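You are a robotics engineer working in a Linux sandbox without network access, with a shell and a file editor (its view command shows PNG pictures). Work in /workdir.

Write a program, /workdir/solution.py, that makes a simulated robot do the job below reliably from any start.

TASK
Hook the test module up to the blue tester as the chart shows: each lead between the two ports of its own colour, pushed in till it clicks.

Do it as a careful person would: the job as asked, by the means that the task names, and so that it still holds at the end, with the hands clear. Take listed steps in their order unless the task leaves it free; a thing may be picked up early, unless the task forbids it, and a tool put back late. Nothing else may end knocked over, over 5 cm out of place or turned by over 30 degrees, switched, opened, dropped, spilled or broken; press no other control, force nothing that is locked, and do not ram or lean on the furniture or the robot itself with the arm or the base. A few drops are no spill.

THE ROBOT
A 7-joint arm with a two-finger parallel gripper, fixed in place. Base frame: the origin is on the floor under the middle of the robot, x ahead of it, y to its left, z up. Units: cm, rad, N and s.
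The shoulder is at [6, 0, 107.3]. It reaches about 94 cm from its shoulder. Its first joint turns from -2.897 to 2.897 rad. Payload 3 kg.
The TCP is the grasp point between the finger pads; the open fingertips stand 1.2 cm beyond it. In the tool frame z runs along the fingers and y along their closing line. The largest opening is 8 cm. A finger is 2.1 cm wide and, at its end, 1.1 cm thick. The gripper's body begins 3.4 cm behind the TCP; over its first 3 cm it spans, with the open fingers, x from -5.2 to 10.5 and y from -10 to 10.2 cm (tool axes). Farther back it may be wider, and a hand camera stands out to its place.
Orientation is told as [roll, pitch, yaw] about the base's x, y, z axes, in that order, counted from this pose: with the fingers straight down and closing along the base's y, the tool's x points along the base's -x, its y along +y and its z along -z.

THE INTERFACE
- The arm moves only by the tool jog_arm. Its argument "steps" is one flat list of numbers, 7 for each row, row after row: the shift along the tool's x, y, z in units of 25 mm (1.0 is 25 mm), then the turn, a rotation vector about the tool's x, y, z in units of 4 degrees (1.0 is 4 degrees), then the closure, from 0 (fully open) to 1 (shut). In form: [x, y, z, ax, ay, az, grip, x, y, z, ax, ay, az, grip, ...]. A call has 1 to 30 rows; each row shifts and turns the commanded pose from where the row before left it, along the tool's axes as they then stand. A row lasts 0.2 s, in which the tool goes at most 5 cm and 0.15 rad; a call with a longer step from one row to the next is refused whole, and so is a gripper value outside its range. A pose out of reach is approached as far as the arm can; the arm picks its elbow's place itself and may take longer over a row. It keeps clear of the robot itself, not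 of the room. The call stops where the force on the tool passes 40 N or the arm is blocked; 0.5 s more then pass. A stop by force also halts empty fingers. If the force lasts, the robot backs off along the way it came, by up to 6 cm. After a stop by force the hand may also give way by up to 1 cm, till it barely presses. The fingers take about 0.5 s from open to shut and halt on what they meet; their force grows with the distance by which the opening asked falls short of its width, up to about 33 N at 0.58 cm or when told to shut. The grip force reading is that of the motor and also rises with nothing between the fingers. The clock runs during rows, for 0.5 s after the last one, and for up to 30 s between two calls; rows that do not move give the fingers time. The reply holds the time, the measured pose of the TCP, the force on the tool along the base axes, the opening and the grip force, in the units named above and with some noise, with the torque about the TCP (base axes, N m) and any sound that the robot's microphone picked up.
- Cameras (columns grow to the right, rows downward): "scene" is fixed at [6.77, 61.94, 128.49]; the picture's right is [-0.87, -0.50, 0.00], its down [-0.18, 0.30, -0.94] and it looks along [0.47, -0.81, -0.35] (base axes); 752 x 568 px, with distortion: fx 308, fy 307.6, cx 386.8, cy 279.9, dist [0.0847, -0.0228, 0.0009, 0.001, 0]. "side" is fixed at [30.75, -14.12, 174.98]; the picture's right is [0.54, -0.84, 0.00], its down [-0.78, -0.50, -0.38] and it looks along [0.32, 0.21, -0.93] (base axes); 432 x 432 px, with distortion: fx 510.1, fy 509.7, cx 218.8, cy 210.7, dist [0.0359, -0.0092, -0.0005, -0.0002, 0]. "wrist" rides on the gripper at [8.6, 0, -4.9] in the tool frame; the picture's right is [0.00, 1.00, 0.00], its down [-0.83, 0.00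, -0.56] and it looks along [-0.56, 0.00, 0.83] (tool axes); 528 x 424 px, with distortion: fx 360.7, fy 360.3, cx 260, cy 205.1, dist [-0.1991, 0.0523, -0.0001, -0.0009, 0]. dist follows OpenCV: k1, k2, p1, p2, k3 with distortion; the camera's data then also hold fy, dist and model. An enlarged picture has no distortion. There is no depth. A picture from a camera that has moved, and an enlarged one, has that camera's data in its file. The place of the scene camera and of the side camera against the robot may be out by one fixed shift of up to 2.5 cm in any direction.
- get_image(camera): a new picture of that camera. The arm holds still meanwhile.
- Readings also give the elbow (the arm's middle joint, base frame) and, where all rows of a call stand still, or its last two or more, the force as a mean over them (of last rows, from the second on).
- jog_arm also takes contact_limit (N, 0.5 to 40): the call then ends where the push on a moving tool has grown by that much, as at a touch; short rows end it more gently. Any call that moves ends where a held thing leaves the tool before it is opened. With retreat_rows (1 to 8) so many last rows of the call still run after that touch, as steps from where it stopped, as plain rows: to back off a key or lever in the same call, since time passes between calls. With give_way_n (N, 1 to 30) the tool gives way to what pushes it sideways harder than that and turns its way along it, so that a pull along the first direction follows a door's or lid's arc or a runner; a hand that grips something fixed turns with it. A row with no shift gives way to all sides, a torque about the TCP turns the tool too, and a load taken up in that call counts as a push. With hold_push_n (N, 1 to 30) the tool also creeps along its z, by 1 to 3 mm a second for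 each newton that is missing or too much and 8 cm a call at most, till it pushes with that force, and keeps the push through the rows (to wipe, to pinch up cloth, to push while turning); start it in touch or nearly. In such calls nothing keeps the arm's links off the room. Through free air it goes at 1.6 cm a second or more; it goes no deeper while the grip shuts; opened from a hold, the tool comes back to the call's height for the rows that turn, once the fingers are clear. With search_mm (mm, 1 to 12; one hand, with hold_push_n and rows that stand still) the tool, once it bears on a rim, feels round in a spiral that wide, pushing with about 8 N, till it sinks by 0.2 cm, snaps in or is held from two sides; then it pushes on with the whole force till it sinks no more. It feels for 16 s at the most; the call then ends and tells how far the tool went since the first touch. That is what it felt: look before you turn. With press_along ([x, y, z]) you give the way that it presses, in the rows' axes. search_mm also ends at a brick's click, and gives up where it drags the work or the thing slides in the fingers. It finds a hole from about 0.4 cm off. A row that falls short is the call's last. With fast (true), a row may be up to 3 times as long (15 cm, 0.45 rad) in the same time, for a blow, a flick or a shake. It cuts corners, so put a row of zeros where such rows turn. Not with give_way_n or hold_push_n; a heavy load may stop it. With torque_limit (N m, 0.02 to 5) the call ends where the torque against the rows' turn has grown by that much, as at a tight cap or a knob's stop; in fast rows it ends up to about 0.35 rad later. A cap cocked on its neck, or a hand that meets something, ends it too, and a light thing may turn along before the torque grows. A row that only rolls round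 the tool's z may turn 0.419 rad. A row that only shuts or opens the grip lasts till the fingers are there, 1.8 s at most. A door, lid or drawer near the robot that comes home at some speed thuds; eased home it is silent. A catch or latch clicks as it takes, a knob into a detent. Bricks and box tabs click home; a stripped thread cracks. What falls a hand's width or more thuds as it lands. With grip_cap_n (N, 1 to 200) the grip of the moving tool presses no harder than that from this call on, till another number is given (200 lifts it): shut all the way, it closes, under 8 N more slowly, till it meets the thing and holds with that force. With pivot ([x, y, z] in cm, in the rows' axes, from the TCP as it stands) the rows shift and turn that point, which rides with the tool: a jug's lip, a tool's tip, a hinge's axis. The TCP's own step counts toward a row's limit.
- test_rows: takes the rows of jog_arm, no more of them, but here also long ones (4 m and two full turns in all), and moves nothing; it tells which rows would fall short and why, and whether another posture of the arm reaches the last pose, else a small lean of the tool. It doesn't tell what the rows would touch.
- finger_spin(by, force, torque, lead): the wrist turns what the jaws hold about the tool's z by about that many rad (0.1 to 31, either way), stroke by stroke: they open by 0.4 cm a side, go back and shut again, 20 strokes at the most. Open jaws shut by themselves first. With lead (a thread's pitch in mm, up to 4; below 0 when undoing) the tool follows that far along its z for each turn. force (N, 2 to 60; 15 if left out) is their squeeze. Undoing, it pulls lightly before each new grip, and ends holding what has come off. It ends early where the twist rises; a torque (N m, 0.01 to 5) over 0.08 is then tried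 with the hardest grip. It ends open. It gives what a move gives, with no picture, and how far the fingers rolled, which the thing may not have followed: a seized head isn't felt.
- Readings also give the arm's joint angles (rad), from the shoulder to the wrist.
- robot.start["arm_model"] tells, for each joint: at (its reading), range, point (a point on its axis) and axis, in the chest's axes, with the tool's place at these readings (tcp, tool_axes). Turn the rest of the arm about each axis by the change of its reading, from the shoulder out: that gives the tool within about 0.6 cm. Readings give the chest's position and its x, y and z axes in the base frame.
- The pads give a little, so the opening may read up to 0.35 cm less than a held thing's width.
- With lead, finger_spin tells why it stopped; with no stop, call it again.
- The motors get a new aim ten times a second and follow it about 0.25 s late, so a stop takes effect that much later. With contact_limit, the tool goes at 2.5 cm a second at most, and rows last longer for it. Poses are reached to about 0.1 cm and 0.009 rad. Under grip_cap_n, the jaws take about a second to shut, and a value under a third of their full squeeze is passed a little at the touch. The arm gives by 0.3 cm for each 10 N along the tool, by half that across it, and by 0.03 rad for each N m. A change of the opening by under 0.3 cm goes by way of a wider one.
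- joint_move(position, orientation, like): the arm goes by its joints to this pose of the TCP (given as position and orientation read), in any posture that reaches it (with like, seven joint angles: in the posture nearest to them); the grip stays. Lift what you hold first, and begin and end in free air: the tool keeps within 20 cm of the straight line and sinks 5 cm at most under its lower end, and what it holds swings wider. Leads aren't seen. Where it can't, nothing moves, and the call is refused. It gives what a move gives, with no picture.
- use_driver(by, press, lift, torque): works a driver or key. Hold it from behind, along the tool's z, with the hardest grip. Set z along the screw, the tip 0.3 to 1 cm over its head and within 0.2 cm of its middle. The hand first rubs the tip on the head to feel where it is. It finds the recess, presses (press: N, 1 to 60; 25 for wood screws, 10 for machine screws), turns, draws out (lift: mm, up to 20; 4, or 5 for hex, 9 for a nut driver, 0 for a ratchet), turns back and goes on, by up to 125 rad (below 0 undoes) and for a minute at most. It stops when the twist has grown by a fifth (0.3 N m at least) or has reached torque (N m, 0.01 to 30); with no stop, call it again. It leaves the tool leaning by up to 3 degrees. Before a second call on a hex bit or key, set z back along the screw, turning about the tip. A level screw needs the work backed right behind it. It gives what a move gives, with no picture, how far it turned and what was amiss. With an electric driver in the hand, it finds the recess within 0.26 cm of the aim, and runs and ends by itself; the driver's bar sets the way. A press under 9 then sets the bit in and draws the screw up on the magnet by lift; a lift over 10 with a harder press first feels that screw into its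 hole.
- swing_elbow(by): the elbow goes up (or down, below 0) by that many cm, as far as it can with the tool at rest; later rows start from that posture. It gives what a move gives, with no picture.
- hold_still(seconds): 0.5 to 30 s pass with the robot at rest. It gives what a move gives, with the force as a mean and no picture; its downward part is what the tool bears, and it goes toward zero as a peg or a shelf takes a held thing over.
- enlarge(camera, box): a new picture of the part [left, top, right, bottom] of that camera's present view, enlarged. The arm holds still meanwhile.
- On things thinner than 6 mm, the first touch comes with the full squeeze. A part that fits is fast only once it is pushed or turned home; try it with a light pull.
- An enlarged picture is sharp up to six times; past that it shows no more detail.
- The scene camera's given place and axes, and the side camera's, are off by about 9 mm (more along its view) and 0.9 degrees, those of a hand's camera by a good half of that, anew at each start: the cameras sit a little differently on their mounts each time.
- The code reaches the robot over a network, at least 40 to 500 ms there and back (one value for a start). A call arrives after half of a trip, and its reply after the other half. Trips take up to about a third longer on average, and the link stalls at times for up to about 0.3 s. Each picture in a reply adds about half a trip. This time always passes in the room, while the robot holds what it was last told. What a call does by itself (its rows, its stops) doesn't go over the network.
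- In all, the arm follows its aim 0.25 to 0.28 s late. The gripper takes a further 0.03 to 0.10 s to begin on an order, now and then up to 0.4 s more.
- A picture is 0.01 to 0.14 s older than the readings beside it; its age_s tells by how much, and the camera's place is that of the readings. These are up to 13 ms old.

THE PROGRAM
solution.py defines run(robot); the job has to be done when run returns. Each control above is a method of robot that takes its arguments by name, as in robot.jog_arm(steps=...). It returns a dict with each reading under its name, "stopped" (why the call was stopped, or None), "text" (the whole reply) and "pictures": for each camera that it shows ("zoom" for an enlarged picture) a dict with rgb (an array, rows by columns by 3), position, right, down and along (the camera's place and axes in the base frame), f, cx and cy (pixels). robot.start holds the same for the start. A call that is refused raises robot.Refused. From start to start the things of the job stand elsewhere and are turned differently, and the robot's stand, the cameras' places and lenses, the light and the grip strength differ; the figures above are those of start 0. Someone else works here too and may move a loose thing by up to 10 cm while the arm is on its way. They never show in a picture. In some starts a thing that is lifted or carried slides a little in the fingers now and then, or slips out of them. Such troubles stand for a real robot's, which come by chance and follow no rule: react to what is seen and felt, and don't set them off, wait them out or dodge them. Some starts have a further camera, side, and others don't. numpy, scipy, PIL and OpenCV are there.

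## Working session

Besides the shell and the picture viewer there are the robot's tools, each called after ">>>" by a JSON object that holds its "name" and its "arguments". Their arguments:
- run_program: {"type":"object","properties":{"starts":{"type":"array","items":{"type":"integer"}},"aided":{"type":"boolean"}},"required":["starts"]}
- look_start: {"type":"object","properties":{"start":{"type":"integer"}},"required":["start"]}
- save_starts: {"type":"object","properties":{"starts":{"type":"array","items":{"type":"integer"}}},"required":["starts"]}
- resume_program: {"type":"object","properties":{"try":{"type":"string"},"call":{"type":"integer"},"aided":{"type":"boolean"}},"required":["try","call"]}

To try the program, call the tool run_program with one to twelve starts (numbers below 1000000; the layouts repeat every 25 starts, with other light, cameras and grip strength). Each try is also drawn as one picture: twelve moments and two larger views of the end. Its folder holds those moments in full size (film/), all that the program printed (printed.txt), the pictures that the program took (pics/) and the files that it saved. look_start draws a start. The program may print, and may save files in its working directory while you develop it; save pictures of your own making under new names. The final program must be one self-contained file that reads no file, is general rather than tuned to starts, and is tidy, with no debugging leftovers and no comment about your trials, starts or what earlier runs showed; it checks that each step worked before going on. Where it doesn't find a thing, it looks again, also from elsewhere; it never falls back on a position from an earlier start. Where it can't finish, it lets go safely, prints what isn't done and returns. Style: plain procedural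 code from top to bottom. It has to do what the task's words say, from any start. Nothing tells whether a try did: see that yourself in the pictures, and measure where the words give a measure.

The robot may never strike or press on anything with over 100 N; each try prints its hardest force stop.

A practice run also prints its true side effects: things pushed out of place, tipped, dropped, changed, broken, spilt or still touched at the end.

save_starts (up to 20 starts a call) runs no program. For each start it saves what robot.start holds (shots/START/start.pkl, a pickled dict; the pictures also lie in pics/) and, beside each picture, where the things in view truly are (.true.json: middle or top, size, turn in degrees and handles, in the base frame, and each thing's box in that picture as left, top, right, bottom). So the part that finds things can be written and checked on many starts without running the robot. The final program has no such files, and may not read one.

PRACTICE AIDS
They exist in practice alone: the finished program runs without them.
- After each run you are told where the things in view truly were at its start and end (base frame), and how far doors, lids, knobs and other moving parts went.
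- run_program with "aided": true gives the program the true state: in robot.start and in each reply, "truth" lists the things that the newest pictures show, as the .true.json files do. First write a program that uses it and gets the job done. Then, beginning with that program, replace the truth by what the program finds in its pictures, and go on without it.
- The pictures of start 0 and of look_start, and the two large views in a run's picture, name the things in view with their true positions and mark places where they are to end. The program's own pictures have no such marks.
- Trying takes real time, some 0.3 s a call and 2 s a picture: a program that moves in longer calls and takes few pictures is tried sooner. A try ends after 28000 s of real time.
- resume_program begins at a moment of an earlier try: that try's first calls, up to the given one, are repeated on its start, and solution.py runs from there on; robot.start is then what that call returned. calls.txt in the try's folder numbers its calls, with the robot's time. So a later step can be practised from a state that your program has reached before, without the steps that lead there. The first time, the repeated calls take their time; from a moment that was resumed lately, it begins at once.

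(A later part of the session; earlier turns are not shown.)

>>> {"name": "run_program", "arguments": {"starts": [900,901,902,905,906,907,909,910,911,912,913,916]}}

```text
start 900: the program ran to its end; ended at 930 s after 546 calls; force stops 0; side effects: none; picture: runs/031_start900/film.png
truly, at the start (base frame, cm): red lead middle [48.0, 0.0, 74.4]; red plug middle [45.2, 29.6, 75.0], turned -180.0 degrees; red plug middle [50.9, -29.7, 75.0], turned -178.0 degrees; black lead middle [50.9, 8.0, 74.4]; black plug middle [49.6, 37.8, 75.0], turned 177.0 degrees; black plug middle [52.2, -21.8, 75.0], turned 178.0 degrees; yellow lead middle [57.3, 5.9, 74.3]; yellow plug middle [57.3, 35.4, 74.8], turned 2.0 degrees; yellow plug middle [57.4, -23.6, 74.8], turned 2.0 degrees; blue lead middle [64.4, 13.6, 74.3]; blue plug middle [64.8, 43.1, 74.8], turned 1.0 degrees; blue plug middle [64.1, -15.9, 74.8], turned 1.0 degrees
truly, at the end (base frame, cm): red lead middle [55.6, 16.8, 76.4]; red plug middle [68.5, 33.6, 78.8], turned 23.0 degrees; red plug middle [70.5, 0.7, 78.8], turned 156.0 degrees; black lead middle [55.6, 11.3, 76.1]; black plug middle [69.7, 26.7, 78.8], turned 48.0 degrees; black plug middle [69.7, -4.8, 78.7], turned -107.0 degrees; yellow lead middle [57.4, -0.3, 75.7]; yellow plug middle [70.6, 19.7, 78.7], turned 44.0 degrees; yellow plug middle [66.8, -21.4, 78.8], turned -131.0 degrees; blue lead middle [55.5, 2.1, 76.0]; blue plug middle [71.7, 12.9, 78.7], turned -75.0 degrees; blue plug middle [68.5, -10.3, 78.7], turned -100.0 degrees; blue tester middle [77.7, -11.7, 80.5], turned -99.0 degrees; wiring chart middle [101.1, 4.8, 87.3], turned -88.0 degrees; test module middle [78.2, 24.6, 78.4], turned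 -80.0 degrees
All done 929.8 15

start 901: the program ran to its end; ended at 863 s after 484 calls; force stops 0; side effects: none; picture: runs/031_start901/film.png
truly, at the start (base frame, cm): red lead middle [39.1, 39.2, 74.4]; red plug middle [19.1, 61.3, 75.0], turned -143.0 degrees; red plug middle [59.1, 17.1, 75.0], turned -142.0 degrees; black lead middle [46.1, 41.6, 74.4]; black plug middle [24.8, 62.4, 75.0], turned -140.0 degrees; black plug middle [67.4, 20.7, 75.0], turned -139.0 degrees; yellow lead middle [50.3, 44.2, 74.3]; yellow plug middle [30.2, 65.7, 74.8], turned 45.0 degrees; yellow plug middle [70.4, 22.7, 74.8], turned 45.0 degrees; blue lead middle [55.1, 46.3, 74.3]; blue plug middle [35.6, 68.4, 74.8], turned 43.0 degrees; blue plug middle [74.5, 24.2, 74.8], turned 43.0 degrees
truly, at the end (base frame, cm): red lead middle [38.7, 50.3, 76.5]; red plug middle [36.2, 70.6, 78.8], turned 26.0 degrees; red plug middle [61.3, 48.7, 78.8], turned -58.0 degrees; black lead middle [42.3, 45.8, 76.2]; black plug middle [41.1, 65.6, 78.8], turned 16.0 degrees; black plug middle [64.5, 44.2, 78.8], turned -120.0 degrees; yellow lead middle [51.3, 38.0, 75.8]; yellow plug middle [45.9, 60.5, 78.7], turned 55.0 degrees; yellow plug middle [73.7, 30.1, 78.8], turned -102.0 degrees; blue lead middle [48.2, 38.0, 75.9]; blue plug middle [50.8, 55.6, 78.8], turned 133.0 degrees; blue plug middle [67.4, 39.3, 78.8], turned 101.0 degrees; test module middle [49.2, 68.9, 78.4], turned -45.0 degrees; wiring chart middle [76.3, 75.9, 87.3], turned -44.0 degrees; blue tester middle [75.0, 44.5, 80.5], turned -56.0 degrees
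All done 861.8 15

start 902: the program ran to its end; ended at 920 s after 514 calls; force stops 0; side effects: none; picture: runs/031_start902/film.png
truly, at the start (base frame, cm): red lead middle [56.7, 1.4, 74.4]; red plug middle [55.6, 31.2, 75.0], turned 177.0 degrees; red plug middle [57.8, -28.4, 75.0], turned 178.0 degrees; black lead middle [62.4, 8.9, 74.4]; black plug middle [62.9, 38.7, 75.0], turned 174.0 degrees; black plug middle [61.9, -20.9, 75.0], turned 174.0 degrees; yellow lead middle [65.9, 19.3, 74.3]; yellow plug middle [67.2, 48.7, 74.8], turned 0.0 degrees; yellow plug middle [64.6, -10.2, 74.8], turned -1.0 degrees; blue lead middle [67.5, 12.1, 74.3]; blue plug middle [68.2, 41.5, 74.8], turned 1.0 degrees; blue plug middle [66.7, -17.4, 74.8], turned 1.0 degrees; blue tester middle [85.3, -4.8, 80.5], turned -105.0 degrees
truly, at the end (base frame, cm): red lead middle [62.6, 24.3, 76.9]; red plug middle [73.7, 39.5, 78.8], turned -91.0 degrees; red plug middle [79.6, 8.4, 78.8], turned -106.0 degrees; black lead middle [61.7, 18.9, 76.2]; black plug middle [73.4, 32.5, 78.8], turned -18.0 degrees; black plug middle [78.1, 3.0, 78.7], turned -111.0 degrees; yellow lead middle [61.4, 8.4, 75.9]; yellow plug middle [72.8, 25.5, 78.8], turned -5.0 degrees; yellow plug middle [73.3, -13.1, 78.8], turned 105.0 degrees; blue lead middle [60.4, 5.8, 75.9]; blue plug middle [72.6, 18.5, 78.8], turned -44.0 degrees; blue plug middle [76.4, -2.4, 78.8], turned -106.0 degrees; test module middle [81.2, 28.7, 78.4], turned -92.0 degrees; blue tester middle [85.3, -4.8, 80.5], turned -105.0 degrees; wiring chart middle [110.4, 16.6, 87.3], turned -88.0 degrees
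All done 918.7 16

start 905: the program ran to its end; ended at 873 s after 514 calls; force stops 0; side effects: none; picture: runs/031_start905/film.png
truly, at the start (base frame, cm): red lead middle [17.1, 39.5, 74.4]; red plug middle [-4.4, 60.1, 75.0], turned -139.0 degrees; red plug middle [38.6, 18.9, 75.0], turned -137.0 degrees; black lead middle [25.3, 36.5, 74.4]; black plug middle [4.3, 57.6, 75.0], turned -141.0 degrees; black plug middle [46.4, 15.4, 75.0], turned -140.0 degrees; yellow lead middle [27.0, 51.3, 74.3]; yellow plug middle [3.3, 68.7, 74.8], turned 53.0 degrees; yellow plug middle [50.9, 34.1, 74.8], turned 53.0 degrees; blue lead middle [42.0, 43.1, 74.3]; blue plug middle [19.6, 62.2, 74.8], turned 47.0 degrees; blue plug middle [66.1, 26.2, 74.8], turned 60.0 degrees; test module middle [26.7, 67.6, 78.4], turned -44.0 degrees
truly, at the end (base frame, cm): red lead middle [18.0, 49.0, 76.4]; red plug middle [13.6, 69.3, 78.8], turned 52.0 degrees; red plug middle [40.4, 48.6, 78.7], turned -51.0 degrees; black lead middle [22.5, 44.5, 76.2]; black plug middle [18.6, 64.4, 78.8], turned 42.0 degrees; black plug middle [44.5, 44.7, 78.8], turned -70.0 degrees; yellow lead middle [32.8, 38.4, 76.2]; yellow plug middle [23.4, 59.3, 78.8], turned 58.0 degrees; yellow plug middle [56.5, 33.0, 78.8], turned -14.0 degrees; blue lead middle [29.7, 38.5, 75.6]; blue plug middle [28.4, 54.4, 78.7], turned 41.0 degrees; blue plug middle [48.4, 40.7, 78.9], turned 57.0 degrees; blue tester middle [54.8, 47.4, 80.5], turned -43.0 degrees; wiring chart middle [64.7, 70.2, 87.3], turned -48.0 degrees; test module middle [26.7, 67.7, 78.4], turned -44.0 degrees
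All done 872.5 16

start 906: the program ran to its end; ended at 1590 s after 845 calls; force stops 1, the hardest at 40 N; side effects: none; picture: runs/031_start906/film.png
truly, at the start (base frame, cm): red lead middle [31.1, 55.8, 74.4]; red plug middle [13.5, 79.8, 75.0], turned -134.0 degrees; red plug middle [48.5, 31.7, 75.0], turned -136.0 degrees; black lead middle [38.7, 47.4, 74.6]; black plug middle [16.8, 66.9, 75.0], turned -166.0 degrees; black plug middle [60.2, 27.4, 75.0], turned -147.0 degrees; yellow lead middle [41.1, 53.8, 74.3]; yellow plug middle [21.0, 75.4, 74.8], turned 45.0 degrees; yellow plug middle [61.4, 32.4, 74.8], turned 45.0 degrees; blue lead middle [45.8, 57.1, 74.3]; blue plug middle [24.5, 77.5, 74.8], turned 48.0 degrees; blue plug middle [67.1, 36.7, 74.8], turned 48.0 degrees
truly, at the end (base frame, cm): red lead middle [32.5, 55.9, 76.5]; red plug middle [27.9, 75.9, 78.8], turned -40.0 degrees; red plug middle [54.3, 57.4, 78.8], turned -43.0 degrees; black lead middle [36.7, 51.9, 76.3]; black plug middle [33.3, 71.4, 78.8], turned 62.0 degrees; black plug middle [58.4, 53.5, 78.7], turned -125.0 degrees; yellow lead middle [47.3, 45.7, 75.9]; yellow plug middle [38.5, 66.6, 78.8], turned 18.0 degrees; yellow plug middle [70.5, 41.9, 78.9], turned 68.0 degrees; blue lead middle [44.4, 44.3, 75.9]; blue plug middle [43.8, 62.1, 78.8], turned 51.0 degrees; blue plug middle [62.3, 49.5, 78.8], turned -43.0 degrees; blue tester middle [68.6, 56.3, 80.5], turned -43.0 degrees; test module middle [41.1, 75.2, 78.4], turned -40.0 degrees; wiring chart middle [78.1, 77.1, 87.3], turned -46.0 degrees
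All done 1588.5 30

start 907: the program ran to its end; ended at 695 s after 425 calls; force stops 0; side effects: none; picture: runs/031_start907/film.png
truly, at the start (base frame, cm): red lead middle [25.2, 34.0, 74.4]; red plug middle [4.8, 55.6, 75.0], turned -142.0 degrees; red plug middle [45.7, 12.3, 75.0], turned -140.0 degrees; black lead middle [21.9, 41.7, 74.4]; black plug middle [1.9, 63.8, 75.0], turned -143.0 degrees; black plug middle [42.0, 19.7, 75.0], turned -143.0 degrees; yellow lead middle [30.5, 38.4, 74.3]; yellow plug middle [12.7, 61.9, 74.8], turned 39.0 degrees; yellow plug middle [48.5, 15.0, 74.8], turned 39.0 degrees; blue lead middle [38.3, 42.8, 74.3]; blue plug middle [20.2, 66.1, 74.8], turned 40.0 degrees; blue plug middle [56.4, 19.5, 74.8], turned 40.0 degrees; blue tester middle [53.8, 47.0, 80.5], turned -42.0 degrees
truly, at the end (base frame, cm): red lead middle [19.2, 51.6, 76.3]; red plug middle [18.0, 74.1, 78.8], turned 106.0 degrees; red plug middle [39.4, 48.0, 78.8], turned -124.0 degrees; black lead middle [23.4, 47.5, 76.1]; black plug middle [23.2, 69.4, 78.8], turned 60.0 degrees; black plug middle [43.5, 44.1, 78.8], turned -69.0 degrees; yellow lead middle [34.5, 41.2, 75.8]; yellow plug middle [28.2, 64.5, 78.8], turned 84.0 degrees; yellow plug middle [55.7, 32.6, 78.8], turned 30.0 degrees; blue lead middle [31.3, 38.8, 75.9]; blue plug middle [33.3, 59.7, 78.7], turned -37.0 degrees; blue plug middle [47.5, 40.1, 78.8], turned -92.0 degrees; test module middle [31.1, 73.0, 78.4], turned -42.0 degrees; blue tester middle [53.8, 47.0, 80.5], turned -42.0 degrees; wiring chart middle [62.5, 71.2, 87.3], turned -40.0 degrees
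All done 694.3 12

start 909: the program ran to its end; ended at 884 s after 507 calls; force stops 0; side effects: none; picture: runs/031_start909/film.png
truly, at the start (base frame, cm): red lead middle [29.4, 33.4, 74.4]; red plug middle [8.3, 54.4, 75.0], turned -140.0 degrees; red plug middle [50.5, 12.3, 75.0], turned -139.0 degrees; black lead middle [36.2, 34.9, 74.4]; black plug middle [14.4, 55.2, 75.0], turned -138.0 degrees; black plug middle [58.1, 14.7, 75.0], turned -138.0 degrees; yellow lead middle [30.8, 52.3, 74.3]; yellow plug middle [7.5, 70.2, 74.8], turned 55.0 degrees; yellow plug middle [54.9, 35.5, 74.8], turned 58.0 degrees; blue lead middle [41.9, 45.9, 74.4]; blue plug middle [25.2, 70.1, 74.8], turned 38.0 degrees; blue plug middle [59.5, 22.5, 74.8], turned 42.0 degrees
truly, at the end (base frame, cm): red lead middle [27.1, 52.9, 76.3]; red plug middle [27.3, 75.0, 78.8], turned 20.0 degrees; red plug middle [47.1, 48.7, 78.8], turned -120.0 degrees; black lead middle [31.1, 48.4, 76.1]; black plug middle [31.9, 69.8, 78.8], turned 14.0 degrees; black plug middle [51.1, 44.8, 78.8], turned 146.0 degrees; yellow lead middle [41.0, 41.1, 76.1]; yellow plug middle [36.4, 64.4, 78.7], turned 51.0 degrees; yellow plug middle [62.7, 32.6, 78.8], turned 68.0 degrees; blue lead middle [40.3, 38.5, 76.0]; blue plug middle [41.2, 59.3, 78.8], turned -47.0 degrees; blue plug middle [54.7, 40.5, 78.7], turned -117.0 degrees; test module middle [40.2, 72.6, 78.4], turned -48.0 degrees; blue tester middle [61.4, 47.1, 80.5], turned -45.0 degrees; wiring chart middle [69.6, 71.9, 87.3], turned -49.0 degrees
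All done 882.8 15

start 910: the program ran to its end; ended at 1150 s after 668 calls; force stops 0; side effects: none; picture: runs/031_start910/film.png
truly, at the start (base frame, cm): red lead middle [20.2, 54.0, 74.5]; red plug middle [3.6, 78.7, 75.0], turned -138.0 degrees; red plug middle [37.1, 29.5, 75.0], turned -152.0 degrees; black lead middle [40.6, 44.4, 74.7]; black plug middle [16.7, 62.1, 75.0], turned -124.0 degrees; black plug middle [61.7, 23.6, 75.0], turned 36.0 degrees; yellow lead middle [27.0, 51.2, 74.3]; yellow plug middle [4.9, 70.8, 74.8], turned 55.0 degrees; yellow plug middle [49.0, 31.6, 74.8], turned 54.0 degrees; blue lead middle [33.6, 51.8, 74.3]; blue plug middle [11.7, 71.5, 74.8], turned 54.0 degrees; blue plug middle [56.5, 33.4, 74.8], turned 59.0 degrees
truly, at the end (base frame, cm): red lead middle [19.8, 55.1, 76.5]; red plug middle [16.2, 74.4, 78.8], turned 14.0 degrees; red plug middle [43.1, 55.3, 78.8], turned -61.0 degrees; black lead middle [24.2, 50.0, 76.1]; black plug middle [21.4, 69.8, 78.8], turned -6.0 degrees; black plug middle [46.0, 50.6, 78.8], turned -173.0 degrees; yellow lead middle [30.6, 43.4, 76.3]; yellow plug middle [26.4, 64.8, 78.7], turned 42.0 degrees; yellow plug middle [54.2, 35.9, 78.7], turned -160.0 degrees; blue lead middle [29.5, 44.3, 76.2]; blue plug middle [31.6, 60.3, 78.8], turned 32.0 degrees; blue plug middle [48.6, 45.6, 78.8], turned -59.0 degrees; blue tester middle [56.5, 50.3, 80.5], turned -59.0 degrees; test module middle [29.3, 73.4, 78.4], turned -42.0 degrees; wiring chart middle [56.8, 83.8, 87.3], turned -40.0 degrees
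All done 1149.7 23

start 911: the program ran to its end; ended at 822 s after 490 calls; force stops 0; side effects: none; picture: runs/031_start911/film.png
truly, at the start (base frame, cm): red lead middle [24.6, 38.8, 74.4]; red plug middle [3.2, 59.5, 75.0], turned -140.0 degrees; red plug middle [46.0, 18.0, 75.0], turned -138.0 degrees; black lead middle [23.1, 54.1, 74.4]; black plug middle [6.4, 78.7, 75.0], turned -154.0 degrees; black plug middle [40.0, 29.5, 75.0], turned -152.0 degrees; yellow lead middle [35.2, 43.8, 74.3]; yellow plug middle [16.8, 66.8, 74.8], turned 38.0 degrees; yellow plug middle [54.6, 21.6, 74.8], turned 45.0 degrees; blue lead middle [42.9, 45.5, 74.3]; blue plug middle [22.8, 67.1, 74.8], turned 45.0 degrees; blue plug middle [63.0, 24.0, 74.8], turned 45.0 degrees; blue tester middle [56.7, 49.2, 80.5], turned -50.0 degrees
truly, at the end (base frame, cm): red lead middle [21.2, 54.3, 76.4]; red plug middle [19.7, 75.6, 78.8], turned 84.0 degrees; red plug middle [42.7, 51.9, 78.8], turned -155.0 degrees; black lead middle [25.3, 49.8, 76.2]; black plug middle [24.9, 70.9, 78.7], turned 66.0 degrees; black plug middle [46.2, 47.6, 78.8], turned -112.0 degrees; yellow lead middle [35.3, 42.7, 75.8]; yellow plug middle [29.9, 66.0, 78.7], turned 6.0 degrees; yellow plug middle [56.8, 34.6, 78.8], turned -82.0 degrees; blue lead middle [32.2, 41.8, 76.0]; blue plug middle [35.2, 61.4, 78.7], turned -37.0 degrees; blue plug middle [49.6, 43.2, 78.8], turned -50.0 degrees; test module middle [32.8, 74.5, 78.4], turned -42.0 degrees; blue tester middle [56.7, 49.2, 80.5], turned -50.0 degrees; wiring chart middle [67.8, 75.4, 87.3], turned -46.0 degrees
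All done 820.4 15

start 912: the program ran to its end; ended at 842 s after 467 calls; force stops 0; side effects: none; picture: runs/031_start912/film.png
truly, at the start (base frame, cm): red lead middle [31.4, 55.0, 74.4]; red plug middle [11.9, 77.4, 75.0], turned -145.0 degrees; red plug middle [51.0, 32.5, 75.0], turned -143.0 degrees; black lead middle [36.7, 42.3, 74.4]; black plug middle [14.3, 62.0, 75.0], turned -137.0 degrees; black plug middle [59.1, 22.6, 75.0], turned -136.0 degrees; yellow lead middle [37.3, 57.5, 74.4]; yellow plug middle [17.0, 78.9, 74.8], turned 47.0 degrees; yellow plug middle [55.0, 34.3, 74.9], turned -64.0 degrees; blue lead middle [42.5, 49.9, 74.3]; blue plug middle [21.0, 70.0, 74.8], turned 49.0 degrees; blue plug middle [64.1, 30.0, 74.8], turned 43.0 degrees
truly, at the end (base frame, cm): red lead middle [31.6, 56.1, 76.4]; red plug middle [29.2, 77.3, 78.8], turned 55.0 degrees; red plug middle [53.3, 54.4, 78.8], turned 176.0 degrees; black lead middle [36.1, 51.7, 76.1]; black plug middle [34.6, 72.9, 78.8], turned 59.0 degrees; black plug middle [57.0, 50.2, 78.8], turned -154.0 degrees; yellow lead middle [46.1, 45.3, 75.9]; yellow plug middle [39.7, 68.2, 78.8], turned 73.0 degrees; yellow plug middle [68.0, 37.5, 78.8], turned -99.0 degrees; blue lead middle [43.9, 43.4, 75.9]; blue plug middle [45.1, 63.7, 78.7], turned -34.0 degrees; blue plug middle [60.5, 45.8, 78.8], turned 125.0 degrees; test module middle [42.4, 76.8, 78.4], turned -40.0 degrees; blue tester middle [67.5, 52.0, 80.5], turned -48.0 degrees; wiring chart middle [71.5, 76.9, 87.3], turned -47.0 degrees
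All done 840.3 14

start 913: the program ran to its end; ended at 1057 s after 567 calls; force stops 0; side effects: none; picture: runs/031_start913/film.png
truly, at the start (base frame, cm): red lead middle [32.2, 39.7, 74.4]; red plug middle [13.3, 62.6, 75.0], turned -60.0 degrees; red plug middle [52.4, 17.8, 75.0], turned -145.0 degrees; black lead middle [19.7, 41.1, 74.4]; black plug middle [-1.4, 62.2, 75.0], turned -141.0 degrees; black plug middle [40.8, 20.1, 75.0], turned -140.0 degrees; yellow lead middle [26.2, 54.6, 74.4]; yellow plug middle [7.9, 77.2, 74.8], turned 33.0 degrees; yellow plug middle [50.2, 40.7, 74.9], turned -1.0 degrees; blue lead middle [26.8, 50.9, 74.4]; blue plug middle [2.9, 68.1, 74.8], turned 55.0 degrees; blue plug middle [50.5, 33.6, 74.8], turned 49.0 degrees; blue tester middle [56.3, 47.7, 80.5], turned -41.0 degrees
truly, at the end (base frame, cm): red lead middle [21.6, 47.5, 75.9]; red plug middle [14.4, 68.4, 78.8], turned 36.0 degrees; red plug middle [42.0, 48.2, 78.8], turned -106.0 degrees; black lead middle [24.5, 43.8, 76.2]; black plug middle [19.8, 63.9, 78.8], turned 66.0 degrees; black plug middle [46.3, 44.6, 78.8], turned -62.0 degrees; yellow lead middle [34.1, 39.7, 76.4]; yellow plug middle [25.0, 59.3, 78.8], turned 140.0 degrees; yellow plug middle [58.7, 33.4, 78.8], turned -43.0 degrees; blue lead middle [29.2, 41.8, 76.3]; blue plug middle [30.3, 54.8, 78.8], turned 138.0 degrees; blue plug middle [50.2, 40.6, 78.8], turned -41.0 degrees; test module middle [27.6, 67.9, 78.4], turned -40.0 degrees; wiring chart middle [58.6, 73.5, 87.3], turned -45.0 degrees; blue tester middle [56.3, 47.7, 80.5], turned -41.0 degrees
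All done 1056.9 19

start 916: the program ran to its end; ended at 1141 s after 581 calls; force stops 0; side effects: none; picture: runs/031_start916/film.png
truly, at the start (base frame, cm): red lead middle [55.2, 11.9, 74.7]; red plug middle [57.3, 41.6, 75.0], turned 177.0 degrees; red plug middle [54.9, -17.9, 75.0], turned 0.0 degrees; black lead middle [56.3, -7.3, 74.7]; black plug middle [51.4, 21.9, 75.0], turned 175.0 degrees; black plug middle [60.8, -36.5, 75.0], turned 166.0 degrees; yellow lead middle [54.3, -3.6, 74.4]; yellow plug middle [69.3, 20.6, 74.9], turned -119.0 degrees; yellow plug middle [52.1, -31.1, 74.8], turned 18.0 degrees; blue lead middle [63.4, 1.9, 74.3]; blue plug middle [64.6, 31.4, 74.8], turned 2.0 degrees; blue plug middle [62.3, -27.5, 74.8], turned 4.0 degrees; blue tester middle [74.7, -14.1, 80.5], turned -99.0 degrees
truly, at the end (base frame, cm): red lead middle [53.7, 14.1, 76.5]; red plug middle [68.4, 28.7, 78.8], turned 98.0 degrees; red plug middle [67.5, -1.6, 78.8], turned 81.0 degrees; black lead middle [54.0, 6.6, 76.2]; black plug middle [69.6, 21.9, 78.8], turned 14.0 degrees; black plug middle [66.6, -7.2, 78.8], turned 89.0 degrees; yellow lead middle [57.0, -1.8, 75.6]; yellow plug middle [70.3, 14.9, 78.8], turned 97.0 degrees; yellow plug middle [63.9, -23.8, 78.7], turned -175.0 degrees; blue lead middle [54.1, -3.7, 75.9]; blue plug middle [71.4, 8.0, 78.7], turned -79.0 degrees; blue plug middle [65.5, -12.7, 78.8], turned -97.0 degrees; test module middle [78.0, 19.6, 78.4], turned -81.0 degrees; wiring chart middle [99.9, 1.1, 87.3], turned -85.0 degrees; blue tester middle [74.7, -14.1, 80.5], turned -99.0 degrees
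All done 1140.2 20
```

```bash
cd /workdir; for i in 1 2 3 9; do cp dev/p$i.py dev/p${i}_run031.py; done; grep 'STOP\|MOVED\|ESCAPE\|SHORT\|EMPTY\|failed at\|PUT BACK\|again\|lay_out\|taut\|snaps 0' runs/031_*/log.txt | cut -c1-330; grep -n "^[0-9]" runs/031_start906/log.txt
```

```text
runs/031_start900/log.txt:  push True 1.41:1 1.41:4 1.39:9 M[0.01 0.05 0.03]  search [-0.48  0.   -0.38] op 1.9 0.48:4 0.47:9 0.47:13 0.47:16 0.42:21 0.38:22 0.33:26 snaps 0
runs/031_start900/log.txt:  failed at [ 0.05  0.05 -0.04] None 1.9
runs/031_start900/log.txt:  again [array([ 0.17,  0.06, -0.  ]), array([0.04, 0.01, 0.  ]), array([0.05, 0.01, 0.  ])]
runs/031_start900/log.txt:  push True 1.38:2 1.37:6 M[0. 0. 0.]  search [-0.49 -0.01 -0.26] op 1.93 0.49:3 0.49:10 0.47:14 0.44:15 0.33:21 0.29:22 0.23:25 0.07:26 -0.02:26 snaps 0
runs/031_start900/log.txt:  failed at [-0.13  0.05 -0.06] None 1.93
runs/031_start900/log.txt:  taut 0 57.8 [0.2, 3.3, -0.8] 1.93 stopped in row 16: the force on the tool changed by as much as was ask
runs/031_start900/log.txt:  again [array([ 0.15,  0.04, -0.  ]), array([ 0.04, -0.  ,  0.  ]), array([0.04, 0.  , 0.  ])]
runs/031_start906/log.txt:  STOP {'contact_limit': 5.0} stopped in row 7: the force on the tool passed its limit at 40 N (the readings are from after the stop); the commanded pose is now the measured one [28.55 69.98 75.46] [ 1.271  0.934 -0.014  1.593 -0.129  0.323  0.311]
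runs/031_start906/log.txt:  PUT BACK
runs/031_start906/log.txt:20 lay_out module red t 923.1 5 / 6
runs/031_start906/log.txt:21 lay_out module red t 979.0 5 / 6
runs/031_start906/log.txt:22 lay_out module red t 1031.9 5 / 6
runs/031_start910/log.txt:  PUT BACK
runs/031_start911/log.txt:  PUT BACK
3:0 shift module red t 53.4 8 / 8
9:1 rake module yellow t 101.0 8 / 8
13:2 rake module blue t 129.4 8 / 8
17:3 shift module blue t 160.3 8 / 8
21:4 shift module yellow t 193.6 8 / 8
27:5 rake module blue t 247.1 8 / 8
31:6 shift module blue t 278.6 8 / 8
38:7 plug_in module blue t 327.1 8 / 8
43:8 rake module blue t 360.5 8 / 8
47:9 plug_in module blue t 389.4 8 / 8
52:10 plug_in module blue t 424.2 8 / 8
57:11 shift module blue t 458.2 8 / 8
63:12 shift module red t 505.5 8 / 8
69:13 plug_in module blue t 551.2 8 / 8
78:14 rake tester blue t 623.1 7 / 7
82:15 plug_in module yellow t 653.6 7 / 7
91:16 plug_in module black t 717.7 6 / 6
96:17 shift module black t 754.4 6 / 6
101:18 plug_in module black t 797.2 6 / 6
110:19 shift module red t 849.5 6 / 6
116:20 lay_out module red t 923.1 5 / 6
121:21 lay_out module red t 979.0 5 / 6
126:22 lay_out module red t 1031.9 5 / 6
129:23 shift module black t 1138.1 6 / 6
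135:24 plug_in module black t 1180.5 6 / 6
143:25 plug_in module red t 1245.5 5 / 5
152:26 plug_in tester red t 1314.9 4 / 4
161:27 plug_in tester black t 1380.9 3 / 3
169:28 plug_in tester blue t 1446.1 2 / 2
177:29 plug_in tester yellow t 1513.1 1 / 1
```

View /workdir/runs/031_start906/film.png

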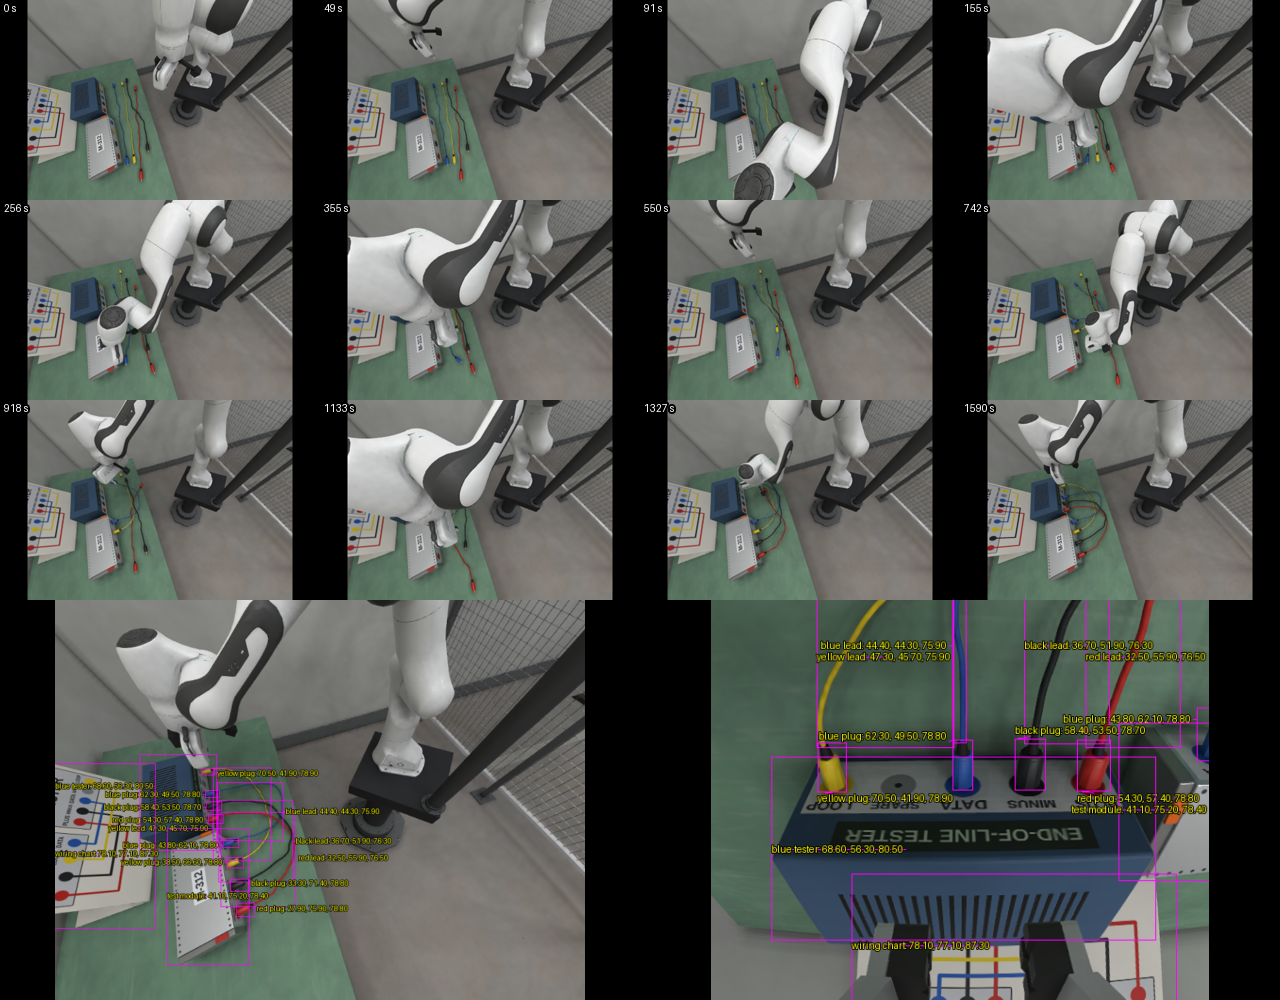

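```bash
cd /workdir; sed -n 31,135p runs/031_start906/log.txt | cut -c1-240; echo; grep -n -B12 -A22 "snaps 0" runs/031_start900/log.txt | cut -c1-240 | head -70
```

```text
6 shift module blue t 278.6 8 / 8
  look q0.93 d[ 0.    0.03 -0.01] h2.2 r-0.1
  look q0.90 d[-0.02  0.01 -0.  ] h2.6 r-0.0
  grip 1.56 [0.05 0.1  0.04] F[-6.9, -1.5, 1.9] c0.7 body0 turn 30 tilt 4.0 op 5.0 cov False
  carry h2.0 False stopped in row 1: the force on the tool changed by as much a 1.56 F[-2.6, 1.0, 0.0] q[ 1.3  1.1  0.1  1.2  0.   0.9 -1.6]
  carry h0.0 True None 1.56 F[-0.5, -0.5, -0.6] q[ 1.3  1.   0.1  1.2  0.   1.  -1.6]
   pl m-blue 0.0+0.6
7 plug_in module blue t 327.1 8 / 8
  look q0.85 d[-0.03  0.   -0.01] h1.7 r-0.1
  look q0.85 d[-0.06 -0.   -0.  ] h1.8 r-0.0
  touch [-0.07  0.01  2.41] [-0.4, -1.4, 0.5] 0 10.0 3.5
   sh m-blue 5.0+2.3   ra m-blue 5.5+1.1
8 rake module blue t 360.5 8 / 8
  rake down [-0.05 -0.11  0.02] False 14 [-2. -2. -0.]
  rake end [-0.16 -0.13 -0.03] False [0.1, -0.8, -0.2]
   pl m-blue 2.0+0.9
9 plug_in module blue t 389.4 8 / 8
  look q0.90 d[ 0.   -0.01 -0.01] h3.4 r-0.1
  look q0.88 d[-0.01 -0.   -0.  ] h3.4 r-0.0
  touch [-0.01 -0.05  1.93] [0.0, 0.2, 0.3] 16 20.0 4.2
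   pl m-blue 5.0+3.5   sh m-blue 7.0+1.6
10 plug_in module blue t 424.2 8 / 8
  look q0.93 d[ 0.03 -0.02 -0.01] h3.6 r-0.1
  look q0.92 d[ 0.02 -0.02 -0.  ] h3.6 r-0.0
  touch [0.06 0.04 1.92] [0.3, -0.2, -0.3] 16 20.0 4.2
   sh m-blue 7.0+1.7
11 shift module blue t 458.2 8 / 8
  look q0.93 d[ 0.01 -0.   -0.01] h2.7 r-0.1
  look q0.95 d[ 0. -0. -0.] h3.7 r-0.0
  grip 1.57 [0.01 0.   0.09] F[1.0, -0.6, -0.1] c0.2 body0 turn 15 tilt 4.0 op 4.1 cov False
  carry h2.0 True None 1.57 F[-0.2, 0.9, -0.3] q[ 1.6  0.9 -0.4  1.5  0.4  0.8 -0.2]
   sh m-red 4.0+4.2   ra m-red 6.0+3.1
12 shift module red t 505.5 8 / 8
  look q1.00 d[ 0.05  0.05 -0.01] h1.3 r-0.1
  look q1.00 d[ 0.03  0.05 -0.  ] h1.4 r-0.0
  grip 1.95 [ 0.01 -0.04  0.04] F[-0.3, 0.8, 0.6] c2.1 body0 turn 0 tilt 4.0 op 3.8 cov False
  carry h0.0 True None 1.95 F[-0.4, 0.0, -1.2] q[ 1.6  1.1  0.   1.1  0.   0.9 -0.7]
   pl m-blue 9.0+1.6   pl m-yellow 10.0+1.8
13 plug_in module blue t 551.2 8 / 8
  look q0.90 d[ 0.02  0.02 -0.01] h-0.6 r-0.2
  look q0.95 d[ 0.1   0.02 -0.  ] h-1.2 r-0.0
  grip 1.58 [ 0.03 -0.08 -0.04] F[-0.2, -0.3, -0.6] c1.5 body1 turn -16 tilt 30.0 op 4.2 cov False
  carry h0.0 True None 1.58 F[0.2, 0.2, 0.2] q[ 1.2  0.7  0.2  1.8  0.6  0.1 -1. ]
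  passenger? black 6 t577.6
  carry h0.0 True None 1.54 F[-0.8, 0.3, -0.2] q[ 1.4  0.7 -0.3  1.9  0.6  0.  -0.2]
  push True 0.75:-1 0.76:1 0.75:8 M[-0.01  0.03 -0.08]  search [-0.31  0.   -0.01] op 1.54 snaps 1
   sh t-blue -3.0+2.9   ra t-blue -2.5+1.9
14 rake tester blue t 623.1 7 / 7
  rake down [-0.    0.07  0.05] False 5 [-2. -2.  0.]
  rake end [-0.07  0.06  0.07] False [0.1, 0.7, 0.3]
   pl m-yellow 0.0+0.2
15 plug_in module yellow t 653.6 7 / 7
  look q1.00 d[-0.04  0.01 -0.01] h0.3 r-0.1
  look q1.00 d[-0.03  0.02 -0.  ] h0.3 r-0.0
  grip 1.52 [-0.03 -0.01 -0.03] F[-0.7, 0.1, 0.7] c0.0 body1 turn 0 tilt 20.0 op 3.5 cov False
  carry h0.0 True None 1.52 F[0.1, -0.4, -0.8] q[ 1.   0.6  0.2  2.   0.5  0.5 -1.6]
  passenger? blue 32 t682.3
  carry h0.0 True None 1.52 F[0.3, -0.3, 0.4] q[ 1.5  0.8 -0.4  1.8  0.5  0.3  0. ]
  push False 0.60:4 0.49:6 0.43:8 0.29:8 0.15:7 -0.04:9 snaps 1
   pl m-black 0.0+2.0
16 plug_in module black t 717.7 6 / 6
  look q0.93 d[ 0.03  0.02 -0.  ] h3.4 r-0.1
  look q0.83 d[ 0.02  0.05 -0.  ] h2.6 r-0.0
  grip 2.05 [-0.03  0.01  0.1 ] F[0.1, 1.3, 2.0] c1.0 body1 turn 0 tilt 20.0 op 3.8 cov False
   pl m-black 2.0+2.4   sh m-black 2.0+2.1   sh m-red 3.2+1.4   pl t-red 4.0+0.8
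17 shift module black t 754.4 6 / 6
  look q0.89 d[ 0.02  0.05 -0.  ] h0.1 r-0.0
  look q0.83 d[0.01 0.05 0.  ] h-1.0 r-0.0
  grip 2.22 [ 0.1   0.   -0.03] F[0.0, 0.4, 0.1] c2.0 body0 turn 0 tilt 4.0 op 3.8 cov False
   pl m-black 2.0+2.3   sh m-red 3.5+1.4   pl t-red 4.0+1.7   sh m-black 4.0+1.8
18 plug_in module black t 797.2 6 / 6
  look q0.86 d[ 0.07  0.03 -0.01] h0.1 r-0.1
  look q0.80 d[0.08 0.05 0.  ] h0.3 r-0.0
  grip 1.99 [-0.04  0.03 -0.04] F[0.1, 0.6, -0.6] c1.7 body1 turn 8 tilt 30.0 op 4.1 cov False
  carry h0.0 True None 1.99 F[0.4, -0.1, -0.5] q[ 1.2  0.7  0.1  1.8  0.8  0.6 -1.8]
  passenger? red 134 t827.9
  PUT BACK
  carry h0.0 True None 1.98 F[1.2, -1.3, -0.8] q[ 1.2  0.7  0.1  1.8  0.8  0.6 -1.8]
   sh m-red -3.1+1.5
19 shift module red t 849.5 6 / 6
  look q1.00 d[ 0.1   0.02 -0.01] h1.6 r-0.1
  look q1.00 d[0.08 0.03 0.  ] h1.6 r-0.0
  grip 1.93 [-0.03  0.09 -0.02] F[0.0, -0.4, 0.6] c0.1 body0 turn 0 tilt 4.0 op 3.8 cov False
  carry h0.0 True None 1.94 F[-0.6, 0.4, 0.0] q[ 1.5  0.9 -0.3  1.4  0.3  0.8 -0.1]
   la m-red -18.0+1.9
20 lay_out module red t 923.1 5 / 6
  look q1.00 d[-0.06  0.01 -0.01] h3.3 r-0.1
  look q1.00 d[-0.05  0.01  0.  ] h3.6 r-0.0
  touch [0.09 0.11 2.11] [-0.2, 0.1, 0.5] 15 4.0 4.4
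   la m-red -16.0+2.2
21 lay_out module red t 979.0 5 / 6
  look q1.00 d[-0.07  0.04 -0.01] h2.8 r-0.1
  look q1.00 d[-0.07  0.03 -0.  ] h3.2 r-0.0
  early touch [0.01 0.11 3.04] [0.5, -0.2, 0.9]
   la m-red -13.0+3.9
22 lay_out module red t 1031.9 5 / 6
  grip 0.5 [-0.01 -0.05 -0.02] F[-1.0, -0.3, 0.1] c3.9 lead8 turn -60 tilt 17.0 op 7.2 cov False
   sh m-black 4.0+0.3   pl t-red 4.0+1.0
23 shift module black t 1138.1 6 / 6
  look q0.85 d[-0.04  0.06 -0.  ] h-0.9 r-0.0
  look q0.85 d[-0.04  0.06 -0.  ] h-0.7 r-0.0
  grip 1.94 [0.04 0.08 0.02] F[-0.4, 0.1, -0.6] c0.1 body0 turn 0 tilt 4.0 op 3.8 cov False
  carry h0.0 True None 1.94 F[0.2, 0.9, 0.6] q[ 1.2  0.7  0.1  1.8  0.   0.6 -1. ]
   pl t-red 4.0+1.0   pl m-black 5.0+0.0
24 plug_in module black t 1180.5 6 / 6

59-  look q1.00 d[ 0.  0. -0.] h-0.4 r-0.0
60-  grip 1.93 [-0.07 -0.01 -0.04] F[0.3, -0.1, -0.1] c0.3 body1 turn 0 tilt 30.0 op 2.9 cov False
61-  carry h0.0 True None 1.93 F[-0.2, -0.5, -0.6] q[ 1.   0.5 -1.1  2.6 -0.2  0.2  1.7]
62-  carry h0.0 True None 1.92 F[-0.9, -0.5, -1.2] q[ 0.3  0.5 -0.3  2.3 -0.1 -0.2  0.4]
63-  push False 0.61:3 0.51:7 0.46:8 0.40:12 0.32:14 0.30:16 -0.05:13 snaps 1
64-   pl t-black 0.0+0.0
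65-9 plug_in tester black t 493.5 3 / 3
66-  look q0.90 d[ 0.11  0.02 -0.01] h-0.7 r-0.2
67-  look q0.90 d[ 0.14  0.02 -0.  ] h-0.8 r-0.0
68-  grip 1.96 [-0.02 -0.07 -0.02] F[-0.1, 1.4, 0.0] c0.0 body1 turn 0 tilt 30.0 op 3.8 cov False
69-  carry h0.0 True None 1.91 F[-0.2, -0.2, -1.2] q[ 0.6  0.5 -0.9  2.5 -0.5  0.2  1.7]
70-  carry h0.0 True None 1.9 F[0.3, 1.0, -1.0] q[ 0.1  0.5 -0.2  2.3 -0.3 -0.2  0.4]
71:  push True 1.41:1 1.41:4 1.39:9 M[0.01 0.05 0.03]  search [-0.48  0.   -0.38] op 1.9 0.48:4 0.47:9 0.47:13 0.47:16 0.42:21 0.38:22 0.33:26 snaps 0
72-  failed at [ 0.05  0.05 -0.04] None 1.9
73-  carry h0.0 True None 1.91 F[0.8, -0.5, -0.3] q[ 0.8  0.7 -1.   2.4  0.5  0.2  1. ]
74-  again [array([ 0.17,  0.06, -0.  ]), array([0.04, 0.01, 0.  ]), array([0.05, 0.01, 0.  ])]
75-   pl t-black 0.0+0.0
76-10 plug_in tester black t 581.2 3 / 3
77-  look q0.97 d[ 0.11 -0.04 -0.01] h-2.0 r-0.2
78-  look q0.97 d[ 0.11 -0.03 -0.  ] h-2.0 r-0.0
79-  grip 1.93 [-0.06 -0.   -0.01] F[0.3, 0.5, 0.4] c0.0 body1 turn 0 tilt 30.0 op 3.8 cov False
80-  carry h0.0 True None 1.93 F[-0.7, -0.5, 0.0] q[ 0.6  0.5 -0.9  2.5 -0.4  0.2  1.7]
81-  carry h0.0 True None 1.93 F[0.4, 0.3, -0.4] q[ 0.1  0.5 -0.2  2.3 -0.3 -0.2  0.4]
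82:  push True 1.38:2 1.37:6 M[0. 0. 0.]  search [-0.49 -0.01 -0.26] op 1.93 0.49:3 0.49:10 0.47:14 0.44:15 0.33:21 0.29:22 0.23:25 0.07:26 -0.02:26 snaps 0
83-  failed at [-0.13  0.05 -0.06] None 1.93
84-  carry h0.0 True None 1.94 F[-0.6, -0.6, 0.0] q[ 1.   0.9 -1.1  2.3  0.6  0.6  1.4]
85-  taut 0 57.8 [0.2, 3.3, -0.8] 1.93 stopped in row 16: the force on the tool changed by as much as was ask
86-  carry h0.0 True None 1.93 F[-0.1, 0.3, -0.7] q[ 0.9  0.8 -1.   2.5  0.6  0.2  1.1]
87-  again [array([ 0.15,  0.04, -0.  ]), array([ 0.04, -0.  ,  0.  ]), array([0.04, 0.  , 0.  ])]
88-   pl t-black 0.0+0.0
89-11 plug_in tester black t 685.0 3 / 3
90-  look q0.98 d[ 0.11 -0.02 -0.  ] h0.2 r-0.1
91-  look q0.91 d[ 0.11 -0.01 -0.  ] h-0.0 r-0.0
92-  grip 1.92 [ 0.01 -0.07 -0.05] F[0.6, 0.3, 0.8] c0.0 body1 turn 0 tilt 30.0 op 3.8 cov False
93-  carry h0.0 True None 1.92 F[0.1, -0.7, -0.3] q[ 0.9  0.5 -1.1  2.6 -0.3  0.1  1.6]
94-  seating lean 9 room 0.70
95-  carry h0.0 True None 1.91 F[0.0, -0.4, -0.4] q[-0.4  0.5  0.3  2.3 -0.1 -0.2  0.1]
96-  push False 0.65:5 0.53:3 0.44:7 0.41:8 0.28:12 0.23:12 0.20:16 -0.13:12 snaps 1
97-   sh t-blue 0.0+0.5   ra t-blue 0.5+2.0
98-12 shift tester blue t 747.8 2 / 2
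99-  look q1.00 d[ 0.04  0.06 -0.01] h-2.0 r-0.1
100-  look q1.00 d[ 0.03  0.06 -0.  ] h-2.0 r-0.0
101-  grip 1.58 [ 0.04  0.03 -0.03] F[-0.6, -0.3, 0.3] c0.2 body0 turn -15 tilt 4.0 op 4.1 cov False
102-  carry h0.0 True None 1.58 F[0.6, 0.0, -0.9] q[-0.5  0.5 -0.1  2.2 -0.1  0.4  1.4]
103-   pl t-blue 0.0+0.0
104-13 plug_in tester blue t 790.9 2 / 2
```

```bash
cd /workdir; cat dev/strip.py; python dev/strip.py 906:18-23
```

```text
"""dev/strip.py RUN... : all maps of several runs, small, labelled with the move made"""
import cv2,numpy as np,glob,sys,re
ims=[]
for a in sys.argv[1:]:
    a,_,rng=a.partition(':'); lo,hi=map(int,rng.split('-')) if rng else (0,99)
    d=sorted(glob.glob(f'/workdir/runs/*_start{a}/log.txt'))[-1][:-8]
    mv={int(m[1]):f'{m[2][:2]} {m[3][0]}-{m[4]}' for m in re.finditer(r'^(\d+) (\w+) (\w+) (\w+)',open(d+'/log.txt').read(),re.M)}
    for f in sorted(glob.glob(d+'/map*.png')):
        i=int(f[-6:-4])
        if not lo<=i<=hi: continue
        im=cv2.resize(cv2.imread(f)[20:330,30:740],None,fx=.45,fy=.45,interpolation=cv2.INTER_AREA)
        cv2.putText(im,f'{a}:{i} {mv.get(i,"")}',(3,13),0,.45,(255,255,255),1,cv2.LINE_AA); ims.append(im)
while len(ims)%6: ims.append(ims[0]*0)
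cv2.imwrite('/tmp/m.png',np.vstack([np.hstack(ims[j:j+6]) for j in range(0,len(ims),6)]))
```

View /tmp/m.png

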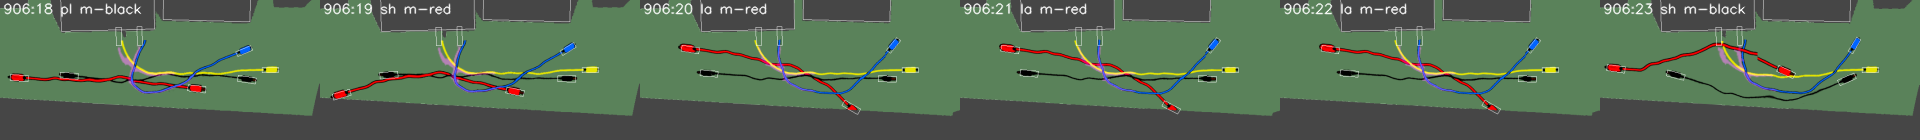

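```bash
cd /workdir; grep -h "touch" runs/02[378]_*/log.txt runs/031_*/log.txt | cut -c1-120; for d in runs/02[378]_* runs/031_*; do n=$(grep -c "touch" $d/log.txt); [ $n -gt 0 ] && echo $d $n; done; grep -n STOP runs/0[23]*_*/log.txt | cut -c1-300
```

```text
  touch [-0.07  0.07  1.67] [0.3, 0.8, 0.7] 45 4.0 6.3
  touch [ 0.03 -0.04  0.83] [0.0, 0.0, 3.1] 195 4.0 4.1
  touch [ 0.09 -0.04  0.27] [0.3, -3.1, 1.1] 15 4.0 3.3
  touch [0.05 0.08 0.48] [0.6, 0.3, 2.9] 0 4.0 2.7
  touch [0.11 0.12 1.31] [-0.1, 0.3, 3.2] 0 4.0 2.7
  touch [-0.04  0.06  1.34] [0.2, -1.1, 5.3] 15 4.0 3.3
  touch [0.1  0.14 0.42] [0.0, -0.3, 1.9] 0 4.0 2.7
  touch [-0.07  0.04  1.69] [-1.6, -1.9, 3.3] 0 30.0 3.5
  touch [-0.06  0.01  1.23] [-0.3, -0.4, 0.2] 8 10.0 3.8
  touch [-0.06  0.03  0.76] [-3.5, -2.7, 1.3] 16 10.0 4.2
  touch [0.04 0.08 0.51] [-0.9, 1.3, 0.2] 15 4.0 4.1
  touch [ 0.09 -0.03  0.26] [-0.4, -0.2, 2.4] 0 4.0 2.8
  touch [-0.04  0.14  1.28] [-3.0, -0.1, 1.9] 8 10.0 3.8
  early touch [0.18 0.12 3.16] [1.8, 0.3, 3.7]
  touch [-0.04  0.1   0.72] [-0.6, 0.0, 0.2] 8 10.0 3.8
  touch [-0.07  0.01  2.41] [-0.4, -1.4, 0.5] 0 10.0 3.5
  touch [-0.01 -0.05  1.93] [0.0, 0.2, 0.3] 16 20.0 4.2
  touch [0.06 0.04 1.92] [0.3, -0.2, -0.3] 16 20.0 4.2
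  touch [0.09 0.11 2.11] [-0.2, 0.1, 0.5] 15 4.0 4.4
  early touch [0.01 0.11 3.04] [0.5, -0.2, 0.9]
  touch [-0.11  0.    1.24] [-0.1, 0.3, 0.1] 8 10.0 3.8
runs/023_start606 1
runs/023_start609 1
runs/023_start610 6
runs/023_start612 1
runs/023_start613 1
runs/027_start700 1
runs/027_start702 1
runs/027_start712 1
runs/028_start807 1
runs/028_start814 1
runs/031_start906 5
runs/031_start912 1
runs/020_start411/log.txt:8:  STOP {} stopped in row 1: the force on the tool passed its limit at 40 N (the readings are from after the stop); the commanded pose is now the measured one [26.46 59.79 75.53] [ 0.949  0.778  0.37   2.053  0.653 -0.117 -1.086]
runs/021_start501/log.txt:18:  STOP {'contact_limit': 5.0} stopped in row 7: the force on the tool passed its limit at 40 N (the readings are from after the stop); the commanded pose is now the measured one [38.25 60.03 75.46] [ 1.023  0.817  0.056  1.845  0.033  0.187 -0.194]
runs/021_start510/log.txt:41:  STOP {'contact_limit': 5.0} stopped in row 29: the force on the tool passed its limit at 40 N (the readings are from after the stop); the commanded pose is now the measured one [43.57 48.57 75.43] [ 0.977  0.695 -0.08   2.073 -0.253  0.148  0.634]
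runs/021_start516/log.txt:69:  push True 1.32:2 1.31:7 1.31:10 1.31:13 1.29:20 M[-0.04 -0.03 -0.03]  search [-0.14  0.05 -0.3 ] op 1.94 0.14:5 0.14:11 0.14:10 0.09:15 0.05:16 0.01:21 -0.25:21 -0.29:23  STOP {} stopped in row 1: the force on the tool passed its limit at 40 N (the readings are from af
runs/021_start516/log.txt:158:  STOP {'contact_limit': 5.0} stopped in row 29: the force on the tool passed its limit at 40 N (the readings are from after the stop); the commanded pose is now the measured one [ 56.02 -11.52  76.13] [-0.201  0.511 -0.03   2.358 -0.108  0.194  0.552]
runs/023_start605/log.txt:95:  STOP {} stopped in row 1: the force on the tool passed its limit at 41 N (the readings are from after the stop); the commanded pose is now the measured one [38.94 26.04 76.44] [ 1.854  0.695 -0.883  2.62   0.009  0.148  1.763]
runs/023_start610/log.txt:50:  STOP {'contact_limit': 5.0} stopped in row 29: the force on the tool passed its limit at 40 N (the readings are from after the stop); the commanded pose is now the measured one [44.33 47.91 75.41] [ 0.951  0.693 -0.072  2.072 -0.271  0.157  0.63 ]
runs/024_start7/log.txt:50:  push True 0.70:2 0.62:4 0.61:7 0.48:13 0.46:15 0.41:18 0.40:22 M[-0.03  0.02 -0.11]  search [-0.25 -0.12  0.4 ] op 1.57 0.24:19 0.23:21 0.23:24 0.15:25 -0.05:26 -0.18:23 -0.29:24 -0.47:23 -0.59:26 -0.77:18  STOP {} stopped in row 1: the force on the tool passed its limit
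runs/027_start701/log.txt:18:  STOP {'contact_limit': 5.0} stopped in row 7: the force on the tool passed its limit at 40 N (the readings are from after the stop); the commanded pose is now the measured one [38.12 59.96 75.59] [ 0.902  0.836  0.225  1.906  0.391 -0.038 -0.733]
runs/027_start709/log.txt:62:  push False 0.65:2 0.41:3 0.29:4 0.07:4 -0.05:2 -0.10:6 -0.15:8 -0.20:11 -0.29:16 -0.29:16 -0.32:21 M[-0.01 -0.43 -0.11]  search [0.36 0.23 0.08] op 1.88 -0.37:12 -0.41:18 -0.42:19 -0.68:18 -0.69:23 -1.00:19 -1.03:20  STOP {} stopped in row 1: the force on the tool pass
runs/028_start807/log.txt:100:  STOP {'contact_limit': 5.0} stopped in row 7: the force on the tool passed its limit at 40 N (the readings are from after the stop); the commanded pose is now the measured one [28.22 36.34 75.28] [ 0.956  0.417  0.065  2.559  0.14   0.215 -2.388]
runs/028_start822/log.txt:20:  STOP {} stopped in row 1: the force on the tool passed its limit at 46 N (the readings are from after the stop); the commanded pose is now the measured one [64.01 18.89 75.94] [ 0.524  0.695 -0.187  1.991 -0.874  0.414  1.957]
runs/030_start807/log.txt:32:  STOP {'contact_limit': 5.0} stopped in row 7: the force on the tool passed its limit at 40 N (the readings are from after the stop); the commanded pose is now the measured one [35.89 35.87 75.48] [ 1.218  0.555 -0.431  2.545 -0.646 -0.267  0.871]
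runs/031_start906/log.txt:18:  STOP {'contact_limit': 5.0} stopped in row 7: the force on the tool passed its limit at 40 N (the readings are from after the stop); the commanded pose is now the measured one [28.55 69.98 75.46] [ 1.271  0.934 -0.014  1.593 -0.129  0.323  0.311]
```

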